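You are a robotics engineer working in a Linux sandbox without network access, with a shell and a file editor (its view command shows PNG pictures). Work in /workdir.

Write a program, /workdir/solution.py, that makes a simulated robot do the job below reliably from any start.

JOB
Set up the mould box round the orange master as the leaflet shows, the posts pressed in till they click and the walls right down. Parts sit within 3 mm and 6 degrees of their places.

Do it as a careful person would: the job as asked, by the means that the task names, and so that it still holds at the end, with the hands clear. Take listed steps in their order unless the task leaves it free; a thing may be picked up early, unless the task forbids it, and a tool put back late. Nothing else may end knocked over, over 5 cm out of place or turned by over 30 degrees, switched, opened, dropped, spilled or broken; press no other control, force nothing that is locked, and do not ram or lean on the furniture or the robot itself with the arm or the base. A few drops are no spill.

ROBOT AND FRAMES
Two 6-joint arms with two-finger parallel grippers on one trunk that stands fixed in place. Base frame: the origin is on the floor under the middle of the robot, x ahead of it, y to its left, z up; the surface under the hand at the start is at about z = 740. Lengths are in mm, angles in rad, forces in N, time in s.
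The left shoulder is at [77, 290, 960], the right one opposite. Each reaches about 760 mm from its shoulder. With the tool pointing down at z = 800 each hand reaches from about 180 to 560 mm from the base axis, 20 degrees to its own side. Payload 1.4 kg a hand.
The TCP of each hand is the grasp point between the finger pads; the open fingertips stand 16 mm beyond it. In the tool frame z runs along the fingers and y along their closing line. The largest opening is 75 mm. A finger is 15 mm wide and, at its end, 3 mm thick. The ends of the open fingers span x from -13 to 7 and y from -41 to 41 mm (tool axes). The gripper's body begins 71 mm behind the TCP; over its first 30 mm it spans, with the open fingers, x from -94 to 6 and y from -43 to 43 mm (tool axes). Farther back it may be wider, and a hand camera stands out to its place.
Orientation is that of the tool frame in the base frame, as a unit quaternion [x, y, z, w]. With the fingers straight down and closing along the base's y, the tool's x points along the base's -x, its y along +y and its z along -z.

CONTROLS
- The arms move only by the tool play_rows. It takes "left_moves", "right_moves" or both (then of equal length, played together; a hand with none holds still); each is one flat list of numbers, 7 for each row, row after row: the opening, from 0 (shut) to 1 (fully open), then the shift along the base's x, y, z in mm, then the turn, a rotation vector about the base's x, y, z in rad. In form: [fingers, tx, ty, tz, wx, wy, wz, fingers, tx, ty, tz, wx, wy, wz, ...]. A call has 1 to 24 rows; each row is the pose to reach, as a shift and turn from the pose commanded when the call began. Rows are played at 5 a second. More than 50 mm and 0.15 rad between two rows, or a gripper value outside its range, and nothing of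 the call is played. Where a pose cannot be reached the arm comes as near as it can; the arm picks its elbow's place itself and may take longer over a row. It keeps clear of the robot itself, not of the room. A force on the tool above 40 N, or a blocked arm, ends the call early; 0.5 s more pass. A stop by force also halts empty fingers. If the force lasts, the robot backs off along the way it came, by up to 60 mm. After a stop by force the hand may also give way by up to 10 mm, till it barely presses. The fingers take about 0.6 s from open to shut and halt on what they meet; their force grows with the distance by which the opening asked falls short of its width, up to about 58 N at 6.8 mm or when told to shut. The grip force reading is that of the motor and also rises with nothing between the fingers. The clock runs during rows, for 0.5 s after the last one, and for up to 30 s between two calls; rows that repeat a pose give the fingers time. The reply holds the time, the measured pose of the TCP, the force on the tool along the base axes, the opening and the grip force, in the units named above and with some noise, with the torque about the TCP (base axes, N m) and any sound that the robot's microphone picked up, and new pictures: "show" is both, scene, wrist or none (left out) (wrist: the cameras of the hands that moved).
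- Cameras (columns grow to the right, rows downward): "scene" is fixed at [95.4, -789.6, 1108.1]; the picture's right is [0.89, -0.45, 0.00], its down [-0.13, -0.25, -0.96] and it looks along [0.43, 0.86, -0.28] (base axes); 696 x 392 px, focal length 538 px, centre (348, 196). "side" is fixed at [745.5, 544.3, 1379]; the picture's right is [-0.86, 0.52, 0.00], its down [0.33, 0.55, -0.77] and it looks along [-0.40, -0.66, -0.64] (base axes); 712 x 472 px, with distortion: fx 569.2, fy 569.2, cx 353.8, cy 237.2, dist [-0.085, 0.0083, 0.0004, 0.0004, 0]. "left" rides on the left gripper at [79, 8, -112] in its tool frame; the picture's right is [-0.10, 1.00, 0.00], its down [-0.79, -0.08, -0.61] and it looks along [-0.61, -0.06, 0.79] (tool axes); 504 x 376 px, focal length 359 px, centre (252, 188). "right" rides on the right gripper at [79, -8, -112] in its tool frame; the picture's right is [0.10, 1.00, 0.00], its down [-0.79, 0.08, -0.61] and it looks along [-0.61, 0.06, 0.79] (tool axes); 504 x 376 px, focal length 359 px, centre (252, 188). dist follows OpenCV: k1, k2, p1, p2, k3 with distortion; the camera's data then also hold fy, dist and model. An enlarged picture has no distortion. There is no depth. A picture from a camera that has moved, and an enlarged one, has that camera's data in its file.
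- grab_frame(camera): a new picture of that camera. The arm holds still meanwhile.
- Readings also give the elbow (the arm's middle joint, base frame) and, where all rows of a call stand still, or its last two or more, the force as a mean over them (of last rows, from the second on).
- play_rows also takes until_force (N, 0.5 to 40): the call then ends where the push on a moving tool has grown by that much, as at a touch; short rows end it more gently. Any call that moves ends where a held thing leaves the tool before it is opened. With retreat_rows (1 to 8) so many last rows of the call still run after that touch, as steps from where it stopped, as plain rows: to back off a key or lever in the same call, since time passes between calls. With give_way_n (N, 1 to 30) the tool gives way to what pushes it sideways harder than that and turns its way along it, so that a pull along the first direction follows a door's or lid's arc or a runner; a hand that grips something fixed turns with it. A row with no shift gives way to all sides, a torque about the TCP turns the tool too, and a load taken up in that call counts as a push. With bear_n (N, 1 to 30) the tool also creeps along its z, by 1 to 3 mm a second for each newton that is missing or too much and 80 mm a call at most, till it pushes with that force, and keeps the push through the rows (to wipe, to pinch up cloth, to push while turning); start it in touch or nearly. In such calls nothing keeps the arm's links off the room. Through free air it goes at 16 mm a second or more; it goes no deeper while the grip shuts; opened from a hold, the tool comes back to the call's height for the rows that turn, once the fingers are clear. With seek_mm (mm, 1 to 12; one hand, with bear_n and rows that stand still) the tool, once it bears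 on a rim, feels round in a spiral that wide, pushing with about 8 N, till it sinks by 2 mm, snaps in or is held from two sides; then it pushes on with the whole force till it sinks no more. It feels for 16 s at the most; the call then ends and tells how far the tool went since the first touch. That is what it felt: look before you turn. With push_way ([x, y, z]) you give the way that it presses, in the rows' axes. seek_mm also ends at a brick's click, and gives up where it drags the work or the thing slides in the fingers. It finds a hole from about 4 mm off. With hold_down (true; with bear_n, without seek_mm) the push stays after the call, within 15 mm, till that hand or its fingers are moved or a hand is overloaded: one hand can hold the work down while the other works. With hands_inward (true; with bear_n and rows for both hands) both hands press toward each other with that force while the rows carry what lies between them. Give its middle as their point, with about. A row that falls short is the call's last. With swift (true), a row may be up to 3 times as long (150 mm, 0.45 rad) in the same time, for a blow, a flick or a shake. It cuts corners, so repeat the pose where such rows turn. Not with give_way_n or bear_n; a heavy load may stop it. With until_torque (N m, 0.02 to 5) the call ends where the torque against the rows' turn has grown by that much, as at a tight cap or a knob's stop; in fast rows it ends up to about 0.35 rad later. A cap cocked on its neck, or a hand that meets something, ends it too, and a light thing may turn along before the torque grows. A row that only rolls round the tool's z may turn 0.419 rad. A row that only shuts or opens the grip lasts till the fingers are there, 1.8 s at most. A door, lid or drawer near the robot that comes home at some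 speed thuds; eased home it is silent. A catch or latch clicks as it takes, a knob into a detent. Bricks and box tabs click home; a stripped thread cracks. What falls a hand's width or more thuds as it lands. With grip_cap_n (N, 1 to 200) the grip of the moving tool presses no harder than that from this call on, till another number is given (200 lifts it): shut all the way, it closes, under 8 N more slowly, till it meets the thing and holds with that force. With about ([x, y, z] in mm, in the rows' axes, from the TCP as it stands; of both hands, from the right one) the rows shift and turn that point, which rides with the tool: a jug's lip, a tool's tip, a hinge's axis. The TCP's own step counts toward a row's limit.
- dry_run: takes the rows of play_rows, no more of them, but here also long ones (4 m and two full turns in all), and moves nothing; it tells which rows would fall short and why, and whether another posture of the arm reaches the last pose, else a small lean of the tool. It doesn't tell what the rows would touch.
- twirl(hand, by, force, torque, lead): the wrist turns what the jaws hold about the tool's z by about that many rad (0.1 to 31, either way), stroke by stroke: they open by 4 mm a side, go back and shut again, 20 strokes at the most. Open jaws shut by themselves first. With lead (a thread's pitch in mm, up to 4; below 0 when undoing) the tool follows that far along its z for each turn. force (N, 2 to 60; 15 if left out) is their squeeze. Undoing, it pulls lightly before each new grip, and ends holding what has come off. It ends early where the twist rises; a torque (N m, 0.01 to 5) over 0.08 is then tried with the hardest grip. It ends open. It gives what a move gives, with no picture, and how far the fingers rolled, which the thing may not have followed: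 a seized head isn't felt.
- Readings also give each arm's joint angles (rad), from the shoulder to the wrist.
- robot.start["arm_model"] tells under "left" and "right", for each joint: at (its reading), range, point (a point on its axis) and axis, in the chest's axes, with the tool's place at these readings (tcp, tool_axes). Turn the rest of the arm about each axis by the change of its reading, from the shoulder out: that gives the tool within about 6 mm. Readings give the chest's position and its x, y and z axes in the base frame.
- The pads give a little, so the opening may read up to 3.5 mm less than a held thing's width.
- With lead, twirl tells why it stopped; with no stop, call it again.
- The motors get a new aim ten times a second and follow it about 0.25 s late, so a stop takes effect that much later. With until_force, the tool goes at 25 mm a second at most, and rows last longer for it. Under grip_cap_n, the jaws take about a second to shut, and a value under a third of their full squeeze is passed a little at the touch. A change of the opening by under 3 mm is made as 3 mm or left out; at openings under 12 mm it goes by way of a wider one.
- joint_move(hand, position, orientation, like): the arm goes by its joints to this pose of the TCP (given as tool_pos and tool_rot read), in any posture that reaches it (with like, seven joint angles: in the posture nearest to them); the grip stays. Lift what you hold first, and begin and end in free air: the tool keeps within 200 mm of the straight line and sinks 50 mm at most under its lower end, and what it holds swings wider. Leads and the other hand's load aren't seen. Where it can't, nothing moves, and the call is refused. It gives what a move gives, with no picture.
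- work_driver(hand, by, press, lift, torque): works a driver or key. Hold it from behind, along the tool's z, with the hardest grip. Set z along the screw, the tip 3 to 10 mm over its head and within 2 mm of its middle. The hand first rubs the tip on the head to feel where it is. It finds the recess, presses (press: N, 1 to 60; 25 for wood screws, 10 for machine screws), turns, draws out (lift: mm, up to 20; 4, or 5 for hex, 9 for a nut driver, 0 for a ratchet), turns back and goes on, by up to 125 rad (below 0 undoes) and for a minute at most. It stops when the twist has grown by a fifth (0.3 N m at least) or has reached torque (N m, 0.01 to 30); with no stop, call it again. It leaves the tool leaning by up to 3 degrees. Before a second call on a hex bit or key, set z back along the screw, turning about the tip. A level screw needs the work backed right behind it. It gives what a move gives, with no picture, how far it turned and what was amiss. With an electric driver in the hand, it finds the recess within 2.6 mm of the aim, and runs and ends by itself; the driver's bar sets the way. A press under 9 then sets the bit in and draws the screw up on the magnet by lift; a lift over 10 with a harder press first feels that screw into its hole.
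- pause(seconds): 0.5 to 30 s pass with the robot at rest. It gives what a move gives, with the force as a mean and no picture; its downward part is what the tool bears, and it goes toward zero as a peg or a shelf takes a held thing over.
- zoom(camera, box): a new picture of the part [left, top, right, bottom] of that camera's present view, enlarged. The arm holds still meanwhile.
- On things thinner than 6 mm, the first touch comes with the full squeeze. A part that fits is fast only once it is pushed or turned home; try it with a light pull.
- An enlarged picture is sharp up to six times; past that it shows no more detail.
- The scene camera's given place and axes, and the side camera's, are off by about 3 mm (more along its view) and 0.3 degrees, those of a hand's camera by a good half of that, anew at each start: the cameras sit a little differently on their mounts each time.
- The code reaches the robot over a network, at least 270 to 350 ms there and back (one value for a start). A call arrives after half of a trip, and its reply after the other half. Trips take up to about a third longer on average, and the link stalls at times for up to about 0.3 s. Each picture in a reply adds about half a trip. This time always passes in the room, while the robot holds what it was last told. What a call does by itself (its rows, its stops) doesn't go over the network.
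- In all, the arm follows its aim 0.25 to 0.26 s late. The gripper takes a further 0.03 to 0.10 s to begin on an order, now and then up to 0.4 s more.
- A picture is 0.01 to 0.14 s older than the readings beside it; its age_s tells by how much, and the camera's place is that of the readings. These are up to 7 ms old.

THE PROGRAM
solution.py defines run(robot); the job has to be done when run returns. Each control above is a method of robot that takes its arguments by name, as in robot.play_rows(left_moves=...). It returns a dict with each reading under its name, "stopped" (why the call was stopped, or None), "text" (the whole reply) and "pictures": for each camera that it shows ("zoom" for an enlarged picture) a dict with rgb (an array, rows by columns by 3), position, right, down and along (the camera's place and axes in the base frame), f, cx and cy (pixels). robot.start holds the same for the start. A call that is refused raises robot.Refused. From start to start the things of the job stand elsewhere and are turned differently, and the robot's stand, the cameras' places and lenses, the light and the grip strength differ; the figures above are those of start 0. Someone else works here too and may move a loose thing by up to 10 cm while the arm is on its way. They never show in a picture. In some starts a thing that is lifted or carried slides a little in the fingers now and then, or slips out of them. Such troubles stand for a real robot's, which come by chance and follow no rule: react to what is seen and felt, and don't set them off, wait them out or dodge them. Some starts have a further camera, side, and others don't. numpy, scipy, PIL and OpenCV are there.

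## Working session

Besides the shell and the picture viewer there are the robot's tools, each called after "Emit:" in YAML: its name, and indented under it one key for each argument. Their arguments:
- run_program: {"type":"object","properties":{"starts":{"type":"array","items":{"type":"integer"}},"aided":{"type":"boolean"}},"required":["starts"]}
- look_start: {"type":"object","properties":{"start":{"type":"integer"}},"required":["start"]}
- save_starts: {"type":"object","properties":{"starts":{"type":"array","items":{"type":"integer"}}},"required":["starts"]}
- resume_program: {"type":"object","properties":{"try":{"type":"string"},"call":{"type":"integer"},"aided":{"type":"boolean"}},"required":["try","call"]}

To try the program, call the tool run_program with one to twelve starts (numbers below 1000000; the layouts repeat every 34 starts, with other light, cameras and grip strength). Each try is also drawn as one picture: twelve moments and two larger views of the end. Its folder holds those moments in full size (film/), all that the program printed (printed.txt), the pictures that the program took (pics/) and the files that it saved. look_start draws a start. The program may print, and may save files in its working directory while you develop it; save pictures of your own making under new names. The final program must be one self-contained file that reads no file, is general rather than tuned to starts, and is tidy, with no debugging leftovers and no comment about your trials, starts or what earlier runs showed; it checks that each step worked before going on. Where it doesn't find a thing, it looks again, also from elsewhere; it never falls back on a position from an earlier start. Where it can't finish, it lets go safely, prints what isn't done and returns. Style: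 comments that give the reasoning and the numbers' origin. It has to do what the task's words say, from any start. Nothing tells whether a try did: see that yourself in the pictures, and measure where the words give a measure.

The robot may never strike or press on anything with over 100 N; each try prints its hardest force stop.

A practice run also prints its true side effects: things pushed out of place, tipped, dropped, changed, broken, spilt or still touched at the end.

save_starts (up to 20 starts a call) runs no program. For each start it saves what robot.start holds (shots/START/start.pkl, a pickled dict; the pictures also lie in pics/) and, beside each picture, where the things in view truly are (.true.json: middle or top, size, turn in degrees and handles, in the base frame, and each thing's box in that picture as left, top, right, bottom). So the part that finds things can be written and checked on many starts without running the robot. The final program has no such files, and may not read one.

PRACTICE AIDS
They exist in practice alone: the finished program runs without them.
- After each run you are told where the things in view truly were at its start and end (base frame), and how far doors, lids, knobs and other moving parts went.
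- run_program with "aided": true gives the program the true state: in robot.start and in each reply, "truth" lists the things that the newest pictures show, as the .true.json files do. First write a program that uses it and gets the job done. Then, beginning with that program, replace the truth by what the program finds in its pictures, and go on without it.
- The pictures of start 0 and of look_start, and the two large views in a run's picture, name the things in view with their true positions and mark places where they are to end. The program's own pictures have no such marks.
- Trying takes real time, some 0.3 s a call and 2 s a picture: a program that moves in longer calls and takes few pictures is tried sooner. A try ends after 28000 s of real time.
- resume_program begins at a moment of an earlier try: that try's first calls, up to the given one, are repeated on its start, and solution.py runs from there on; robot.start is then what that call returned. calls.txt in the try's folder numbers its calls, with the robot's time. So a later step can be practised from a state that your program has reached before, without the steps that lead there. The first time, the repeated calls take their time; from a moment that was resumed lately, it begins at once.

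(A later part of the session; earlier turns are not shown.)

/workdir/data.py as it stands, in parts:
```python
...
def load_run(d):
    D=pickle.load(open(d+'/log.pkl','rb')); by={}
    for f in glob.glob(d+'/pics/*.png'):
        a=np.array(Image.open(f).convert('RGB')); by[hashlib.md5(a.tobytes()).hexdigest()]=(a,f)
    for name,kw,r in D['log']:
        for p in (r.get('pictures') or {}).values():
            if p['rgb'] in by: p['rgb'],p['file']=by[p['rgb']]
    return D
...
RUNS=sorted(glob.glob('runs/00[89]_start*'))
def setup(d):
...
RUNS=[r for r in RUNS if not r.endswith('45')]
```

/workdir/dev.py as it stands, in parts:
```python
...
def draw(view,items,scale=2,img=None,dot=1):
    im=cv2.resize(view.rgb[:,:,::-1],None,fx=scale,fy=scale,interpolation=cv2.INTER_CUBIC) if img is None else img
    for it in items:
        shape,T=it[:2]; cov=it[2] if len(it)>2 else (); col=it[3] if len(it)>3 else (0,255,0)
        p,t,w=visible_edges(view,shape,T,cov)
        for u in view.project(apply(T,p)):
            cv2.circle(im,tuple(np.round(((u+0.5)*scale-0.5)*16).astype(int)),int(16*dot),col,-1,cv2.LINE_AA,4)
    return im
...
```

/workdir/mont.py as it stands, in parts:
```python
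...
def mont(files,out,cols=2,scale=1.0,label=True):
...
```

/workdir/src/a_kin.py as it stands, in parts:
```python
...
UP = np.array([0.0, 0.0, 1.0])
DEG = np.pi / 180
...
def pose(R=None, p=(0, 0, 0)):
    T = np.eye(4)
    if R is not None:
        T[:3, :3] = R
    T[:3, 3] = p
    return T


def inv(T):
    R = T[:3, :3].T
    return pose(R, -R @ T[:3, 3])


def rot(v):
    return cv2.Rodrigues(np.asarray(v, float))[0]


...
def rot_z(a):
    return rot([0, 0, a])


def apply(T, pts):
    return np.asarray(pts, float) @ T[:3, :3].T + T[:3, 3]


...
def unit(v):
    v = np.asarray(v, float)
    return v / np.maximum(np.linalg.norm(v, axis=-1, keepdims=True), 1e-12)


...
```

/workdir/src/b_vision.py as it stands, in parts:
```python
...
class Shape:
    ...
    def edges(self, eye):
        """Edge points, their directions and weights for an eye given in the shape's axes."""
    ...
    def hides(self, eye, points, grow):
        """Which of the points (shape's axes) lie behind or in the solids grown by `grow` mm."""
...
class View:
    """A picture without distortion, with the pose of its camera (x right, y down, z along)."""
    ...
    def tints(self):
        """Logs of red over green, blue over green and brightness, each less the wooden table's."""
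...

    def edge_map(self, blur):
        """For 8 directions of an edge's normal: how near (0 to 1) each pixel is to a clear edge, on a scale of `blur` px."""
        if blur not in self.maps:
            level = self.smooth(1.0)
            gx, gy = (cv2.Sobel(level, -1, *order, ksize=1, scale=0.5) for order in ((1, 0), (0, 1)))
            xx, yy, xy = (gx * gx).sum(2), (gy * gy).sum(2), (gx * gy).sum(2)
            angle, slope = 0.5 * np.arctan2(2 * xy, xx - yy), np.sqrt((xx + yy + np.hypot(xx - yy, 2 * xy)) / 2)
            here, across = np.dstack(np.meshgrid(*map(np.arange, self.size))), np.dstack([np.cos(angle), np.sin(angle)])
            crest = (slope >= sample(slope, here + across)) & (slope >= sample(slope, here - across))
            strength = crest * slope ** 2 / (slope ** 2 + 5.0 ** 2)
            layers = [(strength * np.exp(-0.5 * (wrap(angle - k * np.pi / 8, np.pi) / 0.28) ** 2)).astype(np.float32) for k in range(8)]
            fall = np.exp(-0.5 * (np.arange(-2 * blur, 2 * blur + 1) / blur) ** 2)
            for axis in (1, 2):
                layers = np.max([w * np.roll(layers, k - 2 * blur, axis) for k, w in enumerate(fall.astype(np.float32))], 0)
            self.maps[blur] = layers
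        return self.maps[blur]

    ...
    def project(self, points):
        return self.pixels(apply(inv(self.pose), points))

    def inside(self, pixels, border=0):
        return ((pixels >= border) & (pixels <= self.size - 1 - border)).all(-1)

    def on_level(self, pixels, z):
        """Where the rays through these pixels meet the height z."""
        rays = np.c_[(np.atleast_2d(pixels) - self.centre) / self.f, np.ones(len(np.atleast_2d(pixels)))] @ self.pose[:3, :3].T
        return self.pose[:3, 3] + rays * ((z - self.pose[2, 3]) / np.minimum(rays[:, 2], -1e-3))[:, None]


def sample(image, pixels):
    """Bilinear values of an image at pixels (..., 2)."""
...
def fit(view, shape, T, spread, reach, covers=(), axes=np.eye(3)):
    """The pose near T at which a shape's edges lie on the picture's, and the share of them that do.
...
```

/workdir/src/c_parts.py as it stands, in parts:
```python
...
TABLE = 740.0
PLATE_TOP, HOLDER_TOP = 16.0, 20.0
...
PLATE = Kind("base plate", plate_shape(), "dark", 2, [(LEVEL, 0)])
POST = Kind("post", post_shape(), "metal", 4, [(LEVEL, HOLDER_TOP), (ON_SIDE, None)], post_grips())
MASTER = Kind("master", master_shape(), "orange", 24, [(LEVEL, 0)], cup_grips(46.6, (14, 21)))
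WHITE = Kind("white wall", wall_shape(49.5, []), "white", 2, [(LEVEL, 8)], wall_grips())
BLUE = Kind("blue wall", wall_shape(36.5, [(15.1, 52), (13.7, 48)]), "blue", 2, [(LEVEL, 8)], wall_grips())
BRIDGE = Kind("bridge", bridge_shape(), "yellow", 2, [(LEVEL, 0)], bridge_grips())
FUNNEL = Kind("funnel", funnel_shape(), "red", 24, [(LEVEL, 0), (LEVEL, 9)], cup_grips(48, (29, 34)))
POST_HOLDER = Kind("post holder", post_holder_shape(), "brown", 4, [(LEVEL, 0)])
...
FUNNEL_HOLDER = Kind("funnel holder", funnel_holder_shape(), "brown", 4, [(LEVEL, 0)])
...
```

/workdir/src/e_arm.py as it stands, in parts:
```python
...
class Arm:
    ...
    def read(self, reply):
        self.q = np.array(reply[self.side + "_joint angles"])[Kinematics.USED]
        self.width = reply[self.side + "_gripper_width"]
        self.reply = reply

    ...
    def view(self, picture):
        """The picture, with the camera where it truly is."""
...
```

View /workdir/pics/m.png

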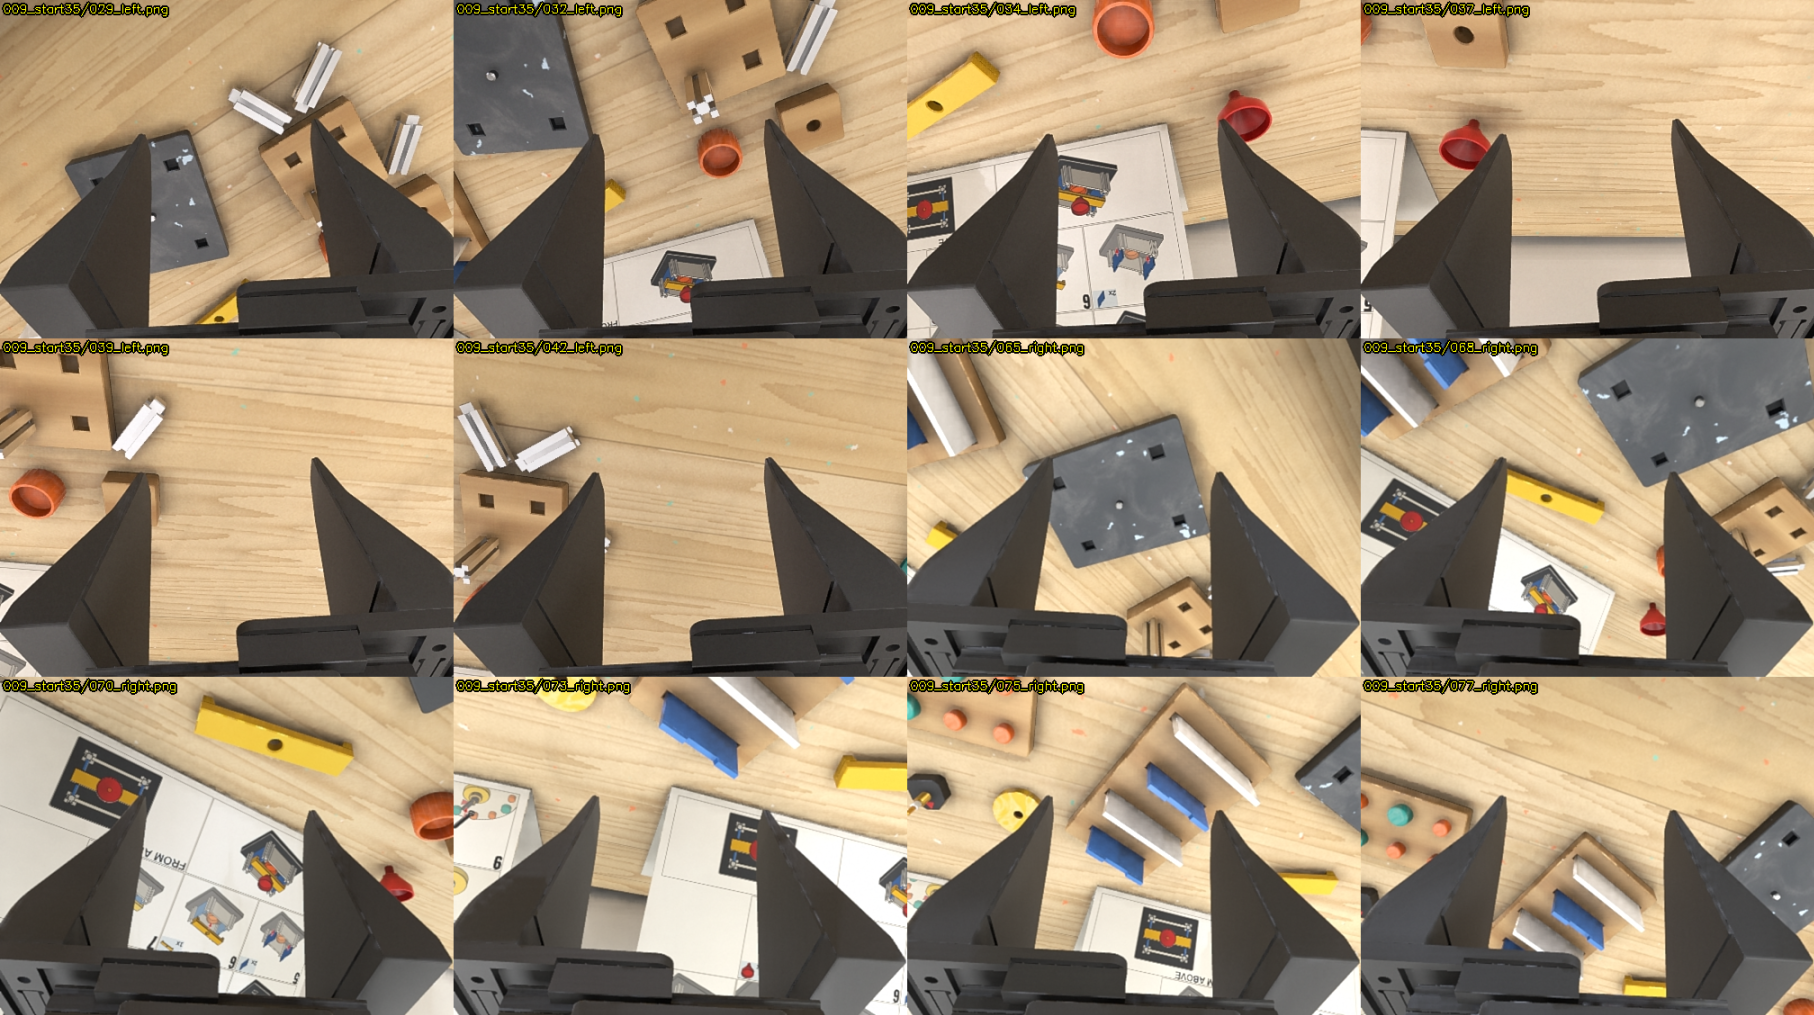

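```bash
cd /workdir && cat > q.py <<'E'
from data import *
for d in ['runs/007_start1','runs/006_start0','runs/005_start0']:
    D=load_run(d); n=0
    for name,kw,r in D['log']:
        if name=='zoom' and n<4:
            p=r['pictures']['zoom']; print(d,kw,getattr(p['rgb'],'shape',None),{k:v for k,v in p.items() if k not in('rgb','right','down','along','position')}); n+=1
print(D['log'][3][2]['text'])
o=[]
for s in range(34):
    st=pickle.load(open(f'shots/{s}/start.pkl','rb'))
    for c in('left','right'):
        rgb=st['pictures'][c]['rgb'][:140]
        level=np.log(cv2.GaussianBlur(rgb.astype(np.float32),(0,0),1.0)+4)
        t=np.dstack([level[...,0]-level[...,1],level[...,2]-level[...,1],level.mean(2)]).reshape(-1,3)
        t=t[t[:,2]>np.percentile(t[:,2],50)]
        o.append(np.median(t,0))
print(np.percentile(o,[0,5,50,95,100],axis=0))
E
python3 q.py
```

```text
runs/006_start0 {'camera': 'left', 'box': [168, 90, 336, 215]} (376, 504, 3) {'f': 1076.6, 'cx': 252.0, 'cy': 294.5, 'age_s': 0.083, 'file': 'runs/006_start0/pics/071_zoom.png'}
runs/006_start0 {'camera': 'left', 'box': [168, 60, 336, 185]} (376, 504, 3) {'f': 1076.6, 'cx': 252.0, 'cy': 384.5, 'age_s': 0.109, 'file': 'runs/006_start0/pics/078_zoom.png'}
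runs/006_start0 {'camera': 'scene', 'box': [260, 200, 380, 270]} (392, 696, 3) {'f': 3015.6, 'cx': 504.8, 'cy': -22.4, 'age_s': 0.097, 'file': 'runs/006_start0/pics/079_zoom.png'}
runs/006_start0 {'camera': 'left', 'box': [168, 60, 336, 185]} (376, 504, 3) {'f': 1076.6, 'cx': 252.0, 'cy': 384.5, 'age_s': 0.096, 'file': 'runs/006_start0/pics/095_zoom.png'}
runs/005_start0 {'camera': 'scene', 'box': [322, 187, 438, 252]} (392, 696, 3) {'f': 3231.0, 'cx': 156.0, 'cy': 55.0, 'age_s': 0.093, 'file': 'runs/005_start0/pics/001_zoom.png'}
runs/005_start0 {'camera': 'scene', 'box': [197, 228, 313, 294]} (392, 696, 3) {'f': 3198.4, 'cx': 900.4, 'cy': -190.1, 'age_s': 0.108, 'file': 'runs/005_start0/pics/002_zoom.png'}
runs/005_start0 {'camera': 'scene', 'box': [232, 177, 348, 242]} (392, 696, 3) {'f': 3231.0, 'cx': 696.0, 'cy': 115.0, 'age_s': 0.083, 'file': 'runs/005_start0/pics/003_zoom.png'}
runs/005_start0 {'camera': 'scene', 'box': [182, 204, 298, 269]} (392, 696, 3) {'f': 3231.0, 'cx': 996.0, 'cy': -47.0, 'age_s': 0.077, 'file': 'runs/005_start0/pics/004_zoom.png'}
6.00 times; it has an f, cx and cy of its own
[[ 0.09 -0.34  4.92]
 [ 0.1  -0.3   5.05]
 [ 0.14 -0.26  5.21]
 [ 0.18 -0.21  5.33]
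 [ 0.28 -0.19  5.39]]
```

```bash
cd /workdir && mv src/e_arm.py src/f_arm.py && mv src/d_plan.py src/e_plan.py && cat > src/d_find.py <<'E'


# ---------------------------------------------------------------- finding things

# Least and greatest tints (see View.tints) of each colour, as measured under varied light.
COLOURS = {"metal": ((-0.25, 0.07, -0.35), (0.02, 0.40, 0.7)),
           "white": ((-0.20, 0.09, -0.45), (-0.02, 0.35, 0.6)),
           "dark": ((-0.25, 0.15, -1.1), (-0.05, 0.42, -0.25)),
           "blue": ((-1.0, 0.42, -1.5), (-0.24, 1.2, 0.2)),
           "yellow": ((-0.1, -2.0, -1.0), (0.2, -0.42, 0.3)),
           "orange": ((0.33, -0.8, -1.4), (0.85, -0.06, -0.15)),
           "red": ((0.50, 0.0, -2.0), (2.0, 0.5, -0.4)),
           "brown": ((0.03, -0.25, -0.8), (0.2, -0.02, -0.08))}


def colour_map(view, colour):
    """How well (0 to 1) each pixel has the colour."""
    if colour not in view.maps:
        low, high = np.array(COLOURS[colour], np.float32)
        off = np.maximum(np.maximum(low - view.tints(), view.tints() - high), 0) / np.float32([0.05, 0.05, 0.15])
        view.maps[colour] = np.exp(-0.5 * (off ** 2).sum(2)) * view.clear()
    return view.maps[colour]


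def coloured(view, kind, points):
    """The share of the points in sight (..., n, 3) that have the kind's colour; 0 if most are out of sight."""
    pixels = view.project(points)
    seen = (sample(view.clear(), pixels) * view.inside(pixels)).sum(-1)
    return (sample(colour_map(view, kind.colour), pixels) * view.inside(pixels)).sum(-1) / np.maximum(seen, 0.6 * points.shape[-2])


@lru_cache(None)
def templates(kind, rest):
    """Edge points and directions of a resting thing, seen from every 15 degrees round and 12 degrees off the vertical."""
    T, found = kind.rests[rest], np.zeros((24, 7, 2, 72, 3), np.float32)
    for i, j in np.ndindex(*found.shape[:2]):
        eye = apply(inv(T), rot_z(i * 15 * DEG) @ rot([0, (j + 0.3) * 12 * DEG, 0]) @ (300 * UP) + TABLE * UP)
        points, tangents, weights = kind.shape.edges(eye)
        keep = ~kind.shape.hides(eye, points, -0.12) & (np.abs((unit(points - eye) * tangents).sum(1)) < 0.95)
        if T[2, 3] > TABLE + 1 and T[2, 2] > 0.9:           # what stands in a holder shows only above it
            keep &= apply(T, points)[:, 2] > TABLE + HOLDER_TOP
        share = np.cumsum(weights * keep)
        some = np.searchsorted(share, (np.arange(72) + 0.5) / 72 * share[-1])
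        found[i, j] = apply(T, points[some]), tangents[some] @ T[:3, :3].T
    return found


def placed(points, spots):
    """Points (n, 3) or (m, n, 3), turned about z and shifted by each of the spots (m, 3: x, y, yaw)."""
    c, s = np.cos(spots[:, 2:]), np.sin(spots[:, 2:])
    x, y, z = np.moveaxis(points, -1, 0)
    return np.stack(np.broadcast_arrays(c * x - s * y + spots[:, :1], s * x + c * y + spots[:, 1:2], z), -1)


def edge_scores(view, kind, rest, spots, blur):
    """For each spot how well the picture has edges where, and as, the thing would show them."""
    to_eye = view.pose[:2, 3] - spots[:, :2]
    round_about = np.round((np.arctan2(to_eye[:, 1], to_eye[:, 0]) - spots[:, 2]) / (15 * DEG)).astype(int) % 24
    slant = np.minimum(np.arctan2(np.hypot(*to_eye.T), view.pose[2, 3] - TABLE) // (12 * DEG), 6).astype(int)
    points, tangents = np.moveaxis(templates(kind, rest)[round_about, slant], 1, 0)
    pixels = view.project(placed(points, spots))
    dx, dy = np.moveaxis(view.project(placed(points + tangents, spots)) - pixels, -1, 0)
    layer = np.round(np.arctan2(-dx, dy) / (np.pi / 8)).astype(int) % 8
    u, v = np.moveaxis(np.clip(np.round(pixels), 0, view.size - 1).astype(int), -1, 0)
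    seen = view.clear()[v, u] * view.inside(pixels, 2)
    return (view.edge_map(blur)[layer, v, u] * seen).sum(1) / np.maximum(seen.sum(1), 0.8 * seen.shape[1])


def search(view, kind, centre, radius, slack=2.0, most=6):
    """The likeliest poses of things of a kind that rest within `radius` of `centre`, as (score, pose), best first.

    Spots are tried every `slack` mm, which is also how far an edge may lie from where it is expected.
    """
    steps = np.arange(-radius, radius + 1, slack)
    grid = np.stack(np.meshgrid(steps, steps), -1).reshape(-1, 2)
    grid = grid[np.hypot(*grid.T) <= radius] + centre[:2]
    found = []
    for rest, T in enumerate(kind.rests):
        skin, upright = kind.skin(T), abs(T[2, 2]) > 0.9
        size = np.hypot(*apply(T, kind.corners)[:, :2].T).max()
        period = 2 * np.pi / (len(kind.turns) if upright else 1)
        yaws = [0.0] if kind.round and upright else np.linspace(0, period, int(period * size / (1.3 * slack)) + 1, endpoint=False)
        # Colour sifts the spots cheaply: first at the thing's middle alone, then all over it.
        middles = np.c_[grid, np.full(len(grid), skin[:, 2].mean())]
        pixels, scale = view.project(middles), view.f / (view.pose[2, 3] - TABLE)
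        nearby = cv2.blur(colour_map(view, kind.colour), (1 + int(14 * scale),) * 2)
        spots = grid[view.inside(pixels) & (sample(nearby, pixels) > 0.25)]
        spots = np.c_[np.repeat(spots, len(yaws), 0), np.tile(yaws, len(spots))].astype(np.float32)
        for some in np.array_split(spots, len(spots) // 20000 + 1):
            colour = coloured(view, kind, placed(skin.astype(np.float32), some))
            best = np.argsort(-colour)[:min(4000, (colour > 0.5).sum())]
            scores = edge_scores(view, kind, rest, some[best], int(np.clip(round(0.8 * slack * scale), 1, 8))) * np.sqrt(colour[best])
            found += [(scores[i], pose(rot_z(some[best[i], 2]), [*some[best[i], :2], 0]) @ T) for i in apart(some[best, :2], scores, most)]
    middles = np.array([apply(T, kind.middle)[:2] for _, T in found]).reshape(-1, 2)
    return [found[i] for i in apart(middles, np.array([score for score, _ in found]), most)]


def apart(places, scores, most):
    """Indices of the best scores, each at least 16 mm from a better one; no two parts' middles can be nearer."""
    chosen, scores = [], scores.copy()
    while len(chosen) < most and len(scores) and scores.max() > 0:
        chosen.append(scores.argmax())
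        scores[np.hypot(*(places - places[chosen[-1]]).T) < 16] = 0
    return chosen
E
python3 - <<'E'
import re
s=open('/workdir/src/b_vision.py').read()
s=s.replace('''    def edge_map(self, blur):''','''    def clear(self):
        """1 where a pixel isn't hidden by the camera's own hand, else 0."""
        if "clear" not in self.maps:
            mask = np.ones(self.size[::-1], np.float32)
            for shape, place, _ in self.covers:
                for corners in shape.corners:
                    pixels = np.clip(self.project(apply(place, corners)), -9000, 9000)
                    cv2.fillConvexPoly(mask, cv2.convexHull(pixels.astype(np.int32)), 0)
            self.maps["clear"] = cv2.erode(mask, np.ones((5, 5)))
        return self.maps["clear"]

    def edge_map(self, blur):''')
open('/workdir/src/b_vision.py','w').write(s)
E
cat > t4.py <<'E'
from data import *
import collections
from multiprocessing import Pool
KINDS=[PLATE,POST,MASTER,WHITE,BLUE,BRIDGE,FUNNEL,POST_HOLDER,FUNNEL_HOLDER]
def one(d):
    arms,views,things=setup(d); out=[]; tm=collections.Counter()
    for vi in list(range(7,13))+list(range(20,26)):
        v=views[vi]; c=v.on_level([252,110],740)[0]
        for k in KINDS:
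            t0=time.time(); F=search(v,k,c,300,5.0 if k in(PLATE,POST_HOLDER) else 2.0); tm[k.name]+=time.time()-t0
            for sc,T in F:
                if sc<0.2: continue
                T2,sup=fit(v,k.shape,T,(5,5,1,.5,.5,5),4)
                same=[(np.linalg.norm(t.middle-apply(T2,k.middle)),i) for i,t in enumerate(things) if t.kind is k]
                e,i=min(same) if same else (999,-1)
                out.append((d[-2:],vi,k.name,sc,sup,e,i,T2))
    print(d,{k:round(x,1) for k,x in tm.items()},flush=True)
    return out,[(d[-2:],i,t.kind.name,t.T) for i,t in enumerate(things)]
if __name__=='__main__':
    with Pool(2) as p: R=p.map(one,RUNS)
    pickle.dump(R,open('search.pkl','wb'))
    for k in KINDS:
        best=[];false=[]
        for out,th in R:
            for r,i,n,T in th:
                if n==k.name:
                    c=[(o[3],o[4]) for o in out if o[2]==n and o[6]==i and o[5]<9]
                    best.append(max(c,key=lambda x:x[0]*x[1])+(r,i,T[2,2]>.5) if c else (0,0,r,i,T[2,2]>.5))
            false+=[o[3:6]+o[:2] for o in out if o[2]==k.name and o[5]>=9]
        best.sort(key=lambda x:x[0]*x[1]); false.sort(key=lambda x:-x[0]*x[1])
        f=lambda L:' '.join('('+','.join('%.2f'%x if isinstance(x,(float,np.floating)) else str(x) for x in b)+')' for b in L[:6])
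        print(k.name,len(best),'worst true',f(best)); print('    false',len(false),f(false))
E
export OMP_NUM_THREADS=1 OPENBLAS_NUM_THREADS=1; time timeout 560 python3 t4.py
```

```text
runs/009_start36 {'base plate': 3.9, 'post': 78.2, 'master': 0.2, 'white wall': 32.7, 'blue wall': 1.1, 'bridge': 2.3, 'funnel': 0.3, 'post holder': 2.4, 'funnel holder': 16.7}
runs/008_start34 {'base plate': 4.3, 'post': 79.1, 'master': 0.2, 'white wall': 30.6, 'blue wall': 0.5, 'bridge': 2.1, 'funnel': 0.3, 'post holder': 2.6, 'funnel holder': 19.1}
runs/009_start37 {'base plate': 3.3, 'post': 76.6, 'master': 0.2, 'white wall': 30.5, 'blue wall': 1.1, 'bridge': 2.2, 'funnel': 0.2, 'post holder': 2.8, 'funnel holder': 20.2}
runs/009_start35 {'base plate': 3.1, 'post': 81.4, 'master': 0.2, 'white wall': 33.5, 'blue wall': 0.7, 'bridge': 2.1, 'funnel': 0.2, 'post holder': 2.5, 'funnel holder': 18.5}
runs/009_start38 {'base plate': 3.5, 'post': 78.4, 'master': 0.1, 'white wall': 31.7, 'blue wall': 1.0, 'bridge': 1.8, 'funnel': 0.2, 'post holder': 2.6, 'funnel holder': 18.4}
runs/009_start40 {'base plate': 4.0, 'post': 79.7, 'master': 0.2, 'white wall': 34.4, 'blue wall': 0.5, 'bridge': 1.6, 'funnel': 0.2, 'post holder': 2.3, 'funnel holder': 16.3}
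runs/009_start39 {'base plate': 3.6, 'post': 72.0, 'master': 0.1, 'white wall': 30.1, 'blue wall': 0.3, 'bridge': 2.0, 'funnel': 0.2, 'post holder': 2.6, 'funnel holder': 18.6}
real	9m20.013s
user	0m0.324s
sys	0m0.078s
```

```bash
cd /workdir && python3 - <<'E'
s=open('/workdir/src/d_find.py').read()
a=s.index('def coloured'); b=s.index('@lru_cache(None)\ndef templates')
s=s[:a]+'''def pixels_at(view, points, spots):
    """Columns and rows of points (n, 3) or (m, n, 3), turned about z and shifted by each of the spots (m, 3: x, y, yaw)."""
    c, s = np.cos(spots[:, 2:]), np.sin(spots[:, 2:])
    x, y, z = np.moveaxis(points, -1, 0)
    x, y = c * x - s * y + spots[:, :1], s * x + c * y + spots[:, 1:2]
    u, v, w = (a * x + b * y + (c * z + d) for a, b, c, d in inv(view.pose)[:3].tolist())
    w = float(view.f) / np.maximum(w, 1)
    return u * w + float(view.centre[0]), v * w + float(view.centre[1])


def lookup(image, u, v):
    return cv2.remap(image, u.astype(np.float32), v.astype(np.float32), cv2.INTER_NEAREST)


def coloured(view, kind, points, spots):
    """At each spot the share of the points in sight that have the kind's colour; less if many are out of sight."""
    u, v = pixels_at(view, points.astype(np.float32), spots)
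    return lookup(colour_map(view, kind.colour), u, v).sum(1) / np.maximum(lookup(view.clear(), u, v).sum(1), 0.6 * len(points))


'''+s[b:]
a=s.index('def placed'); b=s.index('def edge_scores')
s=s[:a]+s[b:]
a=s.index('    pixels = view.project(placed(points, spots))'); b=s.index('def search')
s=s[:a]+'''    (u, v), (u1, v1) = pixels_at(view, points, spots), pixels_at(view, points + tangents, spots)
    layer = np.round(np.arctan2(u - u1, v1 - v) / (np.pi / 8)) % 8
    seen = lookup(view.clear(), u, v)
    found = lookup(view.edge_map(blur).reshape(-1, view.size[0]), u, v + layer * int(view.size[1]))
    return (found * seen).sum(1) / np.maximum(seen.sum(1), 0.8 * seen.shape[1])


'''+s[b:]
a=s.index('        # Colour sifts'); b=s.index('    middles = np.array([apply')
s=s[:a]+'''        # Colour sifts the spots cheaply: first at the thing's middle, then all over it.
        # A patch of the colour that is far larger than the thing, such as a leaflet, is left out.
        pixels, scale = view.project(np.c_[grid, np.full(len(grid), skin[:, 2].mean())]), view.f / (view.pose[2, 3] - TABLE)
        near, far = (sample(cv2.blur(colour_map(view, kind.colour), (1 + int(mm * scale),) * 2)
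                            / (cv2.blur(view.clear(), (1 + int(mm * scale),) * 2) + 0.01), pixels) for mm in (14, 3.5 * size))
        spots = grid[view.inside(pixels) & (near > 0.25) & (far < 0.7)]
        spots = np.c_[np.repeat(spots, len(yaws), 0), np.tile(yaws, len(spots))].astype(np.float32)
        for first in range(0, len(spots), 10000):
            some = spots[first:first + 10000]
            colour = coloured(view, kind, skin, some)
            some, colour = some[colour > 0.5], colour[colour > 0.5]
            if len(some):
                scores = edge_scores(view, kind, rest, some, int(np.clip(round(0.7 * slack * scale), 1, 8))) * np.sqrt(colour)
                found += [(scores[i], pose(rot_z(some[i, 2]), [*some[i, :2], 0]) @ T) for i in apart(some[:, :2], scores, most)]
'''+s[b:]
open('/workdir/src/d_find.py','w').write(s)
E
sed -i 's/else 2.0)/else 2.8)/' t4.py
export OMP_NUM_THREADS=1 OPENBLAS_NUM_THREADS=1; time timeout 560 python3 t4.py
```

```text
runs/008_start34 {'base plate': 2.0, 'post': 9.7, 'master': 0.1, 'white wall': 5.2, 'blue wall': 0.2, 'bridge': 0.3, 'funnel': 0.2, 'post holder': 1.7, 'funnel holder': 3.2}
runs/009_start36 {'base plate': 2.3, 'post': 11.0, 'master': 0.1, 'white wall': 5.8, 'blue wall': 0.3, 'bridge': 0.3, 'funnel': 0.2, 'post holder': 1.4, 'funnel holder': 2.9}
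runs/009_start35 {'base plate': 1.9, 'post': 9.7, 'master': 0.1, 'white wall': 5.2, 'blue wall': 0.2, 'bridge': 0.2, 'funnel': 0.1, 'post holder': 1.4, 'funnel holder': 3.0}
runs/009_start37 {'base plate': 1.9, 'post': 10.3, 'master': 0.1, 'white wall': 5.1, 'blue wall': 0.2, 'bridge': 0.3, 'funnel': 0.2, 'post holder': 1.5, 'funnel holder': 3.4}
runs/009_start38 {'base plate': 2.1, 'post': 10.3, 'master': 0.1, 'white wall': 5.3, 'blue wall': 0.2, 'bridge': 0.2, 'funnel': 0.1, 'post holder': 1.3, 'funnel holder': 3.0}
runs/009_start40 {'base plate': 1.8, 'post': 10.2, 'master': 0.1, 'white wall': 5.8, 'blue wall': 0.1, 'bridge': 0.2, 'funnel': 0.1, 'post holder': 1.3, 'funnel holder': 2.7}
runs/009_start39 {'base plate': 1.8, 'post': 11.0, 'master': 0.1, 'white wall': 5.3, 'blue wall': 0.1, 'bridge': 0.3, 'funnel': 0.2, 'post holder': 1.7, 'funnel holder': 3.4}
runs/009_start41 {'base plate': 1.9, 'post': 10.6, 'master': 0.1, 'white wall': 5.8, 'blue wall': 0.2, 'bridge': 0.3, 'funnel': 0.2, 'post holder': 1.4, 'funnel holder': 3.0}
runs/009_start42 {'base plate': 1.9, 'post': 11.1, 'master': 0.1, 'white wall': 6.3, 'blue wall': 0.2, 'bridge': 0.3, 'funnel': 0.2, 'post holder': 1.6, 'funnel holder': 3.9}
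runs/009_start44 {'base plate': 2.0, 'post': 11.6, 'master': 0.1, 'white wall': 6.1, 'blue wall': 0.2, 'bridge': 0.3, 'funnel': 0.2, 'post holder': 1.7, 'funnel holder': 3.7}
runs/009_start43 {'base plate': 2.5, 'post': 11.9, 'master': 0.1, 'white wall': 6.6, 'blue wall': 0.2, 'bridge': 0.3, 'funnel': 0.2, 'post holder': 1.4, 'funnel holder': 3.3}
runs/009_start46 {'base plate': 2.0, 'post': 11.9, 'master': 0.1, 'white wall': 5.3, 'blue wall': 0.2, 'bridge': 0.3, 'funnel': 0.2, 'post holder': 1.7, 'funnel holder': 4.2}
base plate 12 worst true (0.68,0.68,39,0,True) (0.80,0.64,44,0,True) (0.82,0.66,40,0,True) (0.79,0.70,37,0,True) (0.82,0.68,35,0,True) (0.85,0.67,46,0,True)
    false 572 (0.67,0.64,9.13,44,25) (0.60,0.37,24.10,43,21) (0.58,0.37,22.13,38,7) (0.36,0.59,12.45,41,25) (0.41,0.51,11.19,34,7) (0.59,0.33,18.16,41,20)
post 48 worst true (0,0,39,11,True) (0.60,0.46,34,10,True) (0.67,0.47,42,8,False) (0.68,0.47,42,11,True) (0.58,0.56,43,8,False) (0.58,0.58,44,11,True)
    false 773 (0.72,0.72,12.07,35,12) (0.65,0.71,9.85,35,12) (0.64,0.72,10.44,35,12) (0.71,0.62,12.43,34,12) (0.75,0.56,9.64,42,12) (0.66,0.62,9.04,39,7)
master 12 worst true (0.80,0.55,46,1,True) (0.75,0.63,42,1,True) (0.69,0.71,34,1,True) (0.63,0.80,41,1,True) (0.69,0.73,36,1,True) (0.71,0.71,39,1,True)
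    false 93 (0.73,0.65,9.93,35,11) (0.68,0.65,11.51,39,12) (0.65,0.64,11.32,44,24) (0.68,0.50,11.55,40,11) (0.54,0.62,10.21,46,10) (0.55,0.58,10.98,43,24)
white wall 24 worst true (0.49,0.70,41,2,True) (0.70,0.54,46,4,True) (0.63,0.61,34,4,True) (0.71,0.60,40,4,True) (0.71,0.61,35,2,True) (0.72,0.60,42,2,True)
    false 792 (0.60,0.90,9.13,41,24) (0.79,0.61,10.73,41,25) (0.71,0.67,506.78,37,9) (0.68,0.68,519.92,37,9) (0.68,0.58,374.35,44,23) (0.63,0.62,17.28,41,20)
blue wall 24 worst true (0.67,0.42,38,5,True) (0.66,0.47,35,3,True) (0.62,0.51,34,5,True) (0.59,0.54,42,3,True) (0.66,0.49,43,3,True) (0.62,0.52,35,5,True)
    false 215 (0.74,0.60,10.05,41,23) (0.58,0.50,9.09,38,24) (0.58,0.48,9.35,41,25) (0.42,0.57,13.39,44,25) (0.39,0.51,10.51,40,25) (0.39,0.49,9.22,41,24)
bridge 12 worst true (0.64,0.76,40,6,True) (0.69,0.82,46,6,True) (0.73,0.80,42,6,True) (0.77,0.78,39,6,True) (0.78,0.78,34,6,True) (0.78,0.78,41,6,True)
    false 303 (0.76,0.80,10.23,43,11) (0.67,0.82,9.48,41,22) (0.71,0.67,12.28,39,9) (0.60,0.75,18.09,36,21) (0.65,0.67,17.44,38,22) (0.62,0.67,38.50,43,11)
funnel 12 worst true (0.61,0.36,40,7,True) (0.71,0.36,42,7,True) (0.69,0.41,44,7,True) (0.64,0.53,46,7,True) (0.68,0.54,43,7,True) (0.71,0.54,37,7,True)
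    false 77 (0.55,0.56,12.32,44,12) (0.56,0.42,15.13,39,8) (0.32,0.31,295.18,41,9) (0.25,0.36,254.22,36,22) (0.38,0.23,15.00,34,22) (0.26,0.33,254.62,36,22)
post holder 12 worst true (0.64,0.35,46,13,True) (0.62,0.37,39,13,True) (0.59,0.41,40,13,True) (0.65,0.44,38,12,True) (0.55,0.52,36,12,True) (0.66,0.44,34,12,True)
    false 832 (0.60,0.44,12.20,44,12) (0.55,0.42,51.15,44,21) (0.55,0.40,624.13,44,23) (0.45,0.48,52.85,35,21) (0.44,0.48,50.13,42,21) (0.43,0.49,54.14,41,21)
funnel holder 12 worst true (0.47,0.57,34,14,True) (0.65,0.52,38,14,True) (0.54,0.65,44,14,True) (0.68,0.60,36,13,True) (0.62,0.69,42,13,True) (0.71,0.63,41,14,True)
    false 839 (0.77,0.57,15.48,39,11) (0.55,0.68,10.76,44,11) (0.47,0.72,12.08,43,12) (0.57,0.40,91.91,46,22) (0.51,0.43,539.66,44,23) (0.45,0.45,472.41,38,24)
real	2m42.582s
user	5m10.000s
sys	0m8.929s
```

```bash
cd /workdir && cat > t5.py <<'E'
from data import *
R=pickle.load(open('search.pkl','rb'))
KINDS=[PLATE,POST,MASTER,WHITE,BLUE,BRIDGE,FUNNEL,POST_HOLDER,FUNNEL_HOLDER]
for k in KINDS:
    best=[];false=[]
    for out,th in R:
        for r,i,n,T in th:
            if n==k.name:
                c=[(o[3],o[4],o[5]) for o in out if o[2]==n and o[6]==i and o[5]<16]
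                best.append(max(c,key=lambda x:x[0]*x[1])+(r,i,T[2,2]>.5) if c else (0,0,r,i,T[2,2]>.5))
        false+=[o[3:6]+o[:2]+(np.round(o[7][:2,3]).astype(int),) for o in out if o[2]==k.name and o[5]>=(35 if k is POST else 70)]
    best.sort(key=lambda x:x[0]*x[1]); false.sort(key=lambda x:-x[0]*x[1])
    f=lambda L:' '.join('('+','.join('%.2f'%x if isinstance(x,(float,np.floating)) else str(x) for x in b)+')' for b in L[:6])
    print(k.name,len(best),'worst true',f(best)); print('    false',len(false),f(false))
# consistency between views
for out,th in R:
    sp=[]
    for r,i,n,T in th:
        if n in('master','funnel','bridge','funnel holder'):
            c=np.array([o[7][:2,3] for o in out if o[2]==n and o[6]==i and o[5]<20 and o[3]>.5 and o[4]>.35])
            if len(c)>1: sp.append(np.ptp(c,axis=0).max())
    print(r,np.array(sp))
d='runs/009_start39'; arms,views,things=setup(d)
mont([draw(views[i],[(t.kind.shape,t.T) for t in things if t.kind is POST],1.5,dot=0.6) for i in (7,8,11,12)],'pics/m.png',2)
E
python3 t5.py
```

```text
base plate 12 worst true (0.68,0.68,4.08,39,0,True) (0.80,0.64,3.46,44,0,True) (0.82,0.66,5.28,40,0,True) (0.79,0.70,3.82,37,0,True) (0.82,0.68,4.22,35,0,True) (0.85,0.67,2.25,46,0,True)
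    false 302 (0.45,0.33,469.63,39,22,[ 784 -238]) (0.34,0.39,389.22,43,22,[786 -97]) (0.46,0.27,444.15,39,23,[ 772 -175]) (0.46,0.27,462.04,39,22,[ 787 -191]) (0.46,0.26,457.92,39,22,[ 767 -254]) (0.30,0.38,467.09,44,24,[ 782 -186])
post 48 worst true (0.67,0.47,6.55,42,8,False) (0.58,0.56,8.29,43,8,False) (0.66,0.54,3.49,42,10,False) (0.68,0.52,6.36,44,9,False) (0.64,0.56,6.94,34,8,False) (0.67,0.53,6.39,34,9,False)
    false 697 (0.62,0.47,351.14,36,22,[ 699 -123]) (0.48,0.53,54.17,42,12,[499 147]) (0.45,0.55,48.16,39,20,[437  53]) (0.47,0.52,327.92,42,21,[ 444 -166]) (0.58,0.42,417.97,41,10,[869 331]) (0.56,0.42,563.45,42,23,[ 836 -260])
master 12 worst true (0.80,0.55,4.82,46,1,True) (0.75,0.63,3.88,42,1,True) (0.69,0.71,4.19,34,1,True) (0.63,0.80,6.57,41,1,True) (0.69,0.73,5.08,36,1,True) (0.71,0.71,5.80,39,1,True)
    false 2 (0.31,0.23,179.85,44,9,[749  30]) (0.23,0.24,489.83,39,9,[756 -22])
white wall 24 worst true (0.70,0.54,4.61,46,4,True) (0.63,0.61,3.52,34,4,True) (0.71,0.60,3.69,40,4,True) (0.71,0.61,1.79,35,2,True) (0.72,0.60,7.57,42,2,True) (0.66,0.67,8.52,40,2,True)
    false 690 (0.71,0.67,506.78,37,9,[908 163]) (0.68,0.68,519.92,37,9,[928 161]) (0.68,0.58,374.35,44,23,[ 954 -269]) (0.61,0.63,521.92,40,22,[929 -85]) (0.72,0.53,410.05,35,9,[774 108]) (0.66,0.59,660.44,41,10,[915 342])
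blue wall 24 worst true (0.58,0.50,9.09,38,5,True) (0.66,0.47,2.21,35,3,True) (0.62,0.51,1.31,34,5,True) (0.59,0.54,2.35,42,3,True) (0.66,0.49,4.79,43,3,True) (0.62,0.52,3.10,35,5,True)
    false 10 (0.56,0.34,446.22,35,9,[923  39]) (0.48,0.33,571.57,41,10,[911 266]) (0.47,0.29,575.26,41,10,[930 254]) (0.43,0.30,562.17,41,10,[893 269]) (0.45,0.25,563.45,41,9,[853 301]) (0.43,0.24,458.91,43,9,[939  75])
bridge 12 worst true (0.64,0.76,5.11,40,6,True) (0.69,0.82,3.52,46,6,True) (0.73,0.80,4.25,42,6,True) (0.77,0.78,4.57,39,6,True) (0.78,0.78,2.13,34,6,True) (0.78,0.78,3.16,41,6,True)
    false 40 (0.36,0.63,71.84,36,21,[689 159]) (0.36,0.43,70.33,41,8,[484 158]) (0.34,0.43,72.28,46,22,[ 774 -190]) (0.44,0.27,72.62,43,22,[563  54]) (0.33,0.34,209.00,36,22,[838 154]) (0.45,0.24,346.44,44,22,[802 109])
funnel 12 worst true (0.61,0.36,8.35,40,7,True) (0.71,0.36,2.86,42,7,True) (0.55,0.56,12.32,44,7,True) (0.64,0.53,3.65,46,7,True) (0.68,0.54,5.82,43,7,True) (0.71,0.54,8.64,37,7,True)
    false 41 (0.32,0.31,295.18,41,9,[719 236]) (0.25,0.36,254.22,36,22,[780 129]) (0.26,0.33,254.62,36,22,[800 144]) (0.32,0.24,317.36,42,9,[ 748 -150]) (0.29,0.25,443.78,36,22,[ 729 -101]) (0.32,0.22,477.37,40,9,[728   7])
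post holder 12 worst true (0.64,0.35,4.62,46,13,True) (0.62,0.37,2.57,39,13,True) (0.59,0.41,6.62,40,13,True) (0.65,0.44,3.10,38,12,True) (0.55,0.52,4.25,36,12,True) (0.66,0.44,1.75,34,12,True)
    false 613 (0.55,0.40,624.13,44,23,[ 852 -322]) (0.49,0.39,639.89,44,23,[ 877 -321]) (0.55,0.29,635.02,42,23,[ 849 -314]) (0.49,0.32,615.35,36,23,[ 843 -279]) (0.47,0.32,597.29,44,23,[ 806 -323]) (0.45,0.31,580.49,44,23,[ 793 -312])
funnel holder 12 worst true (0.47,0.57,6.70,34,14,True) (0.65,0.52,2.22,38,14,True) (0.55,0.68,10.76,44,14,True) (0.68,0.60,3.60,36,13,True) (0.62,0.69,5.18,42,13,True) (0.71,0.63,3.05,41,14,True)
    false 745 (0.57,0.40,91.91,46,22,[580 164]) (0.51,0.43,539.66,44,23,[ 742 -302]) (0.45,0.45,472.41,38,24,[ 489 -165]) (0.44,0.46,164.21,43,12,[404 264]) (0.45,0.45,481.23,41,22,[876 -59]) (0.47,0.43,217.42,35,9,[766 201])
34 [28.29  6.81]
35 [9.41 7.02 2.98]
36 [ 4.42 31.22  4.94  2.39]
37 [12.33 30.85  3.78 11.38]
38 [ 3.02 18.41  4.53]
39 [ 6.2  12.6  15.25 15.29]
40 [16.27  5.83  1.69]
41 [16.83  5.58  2.55]
42 [ 2.23 10.36  4.44  1.3 ]
43 [11.61 25.07  4.77  2.93]
44 [12.57 29.56  5.27  5.01]
46 [10.73  7.45  4.51]
```

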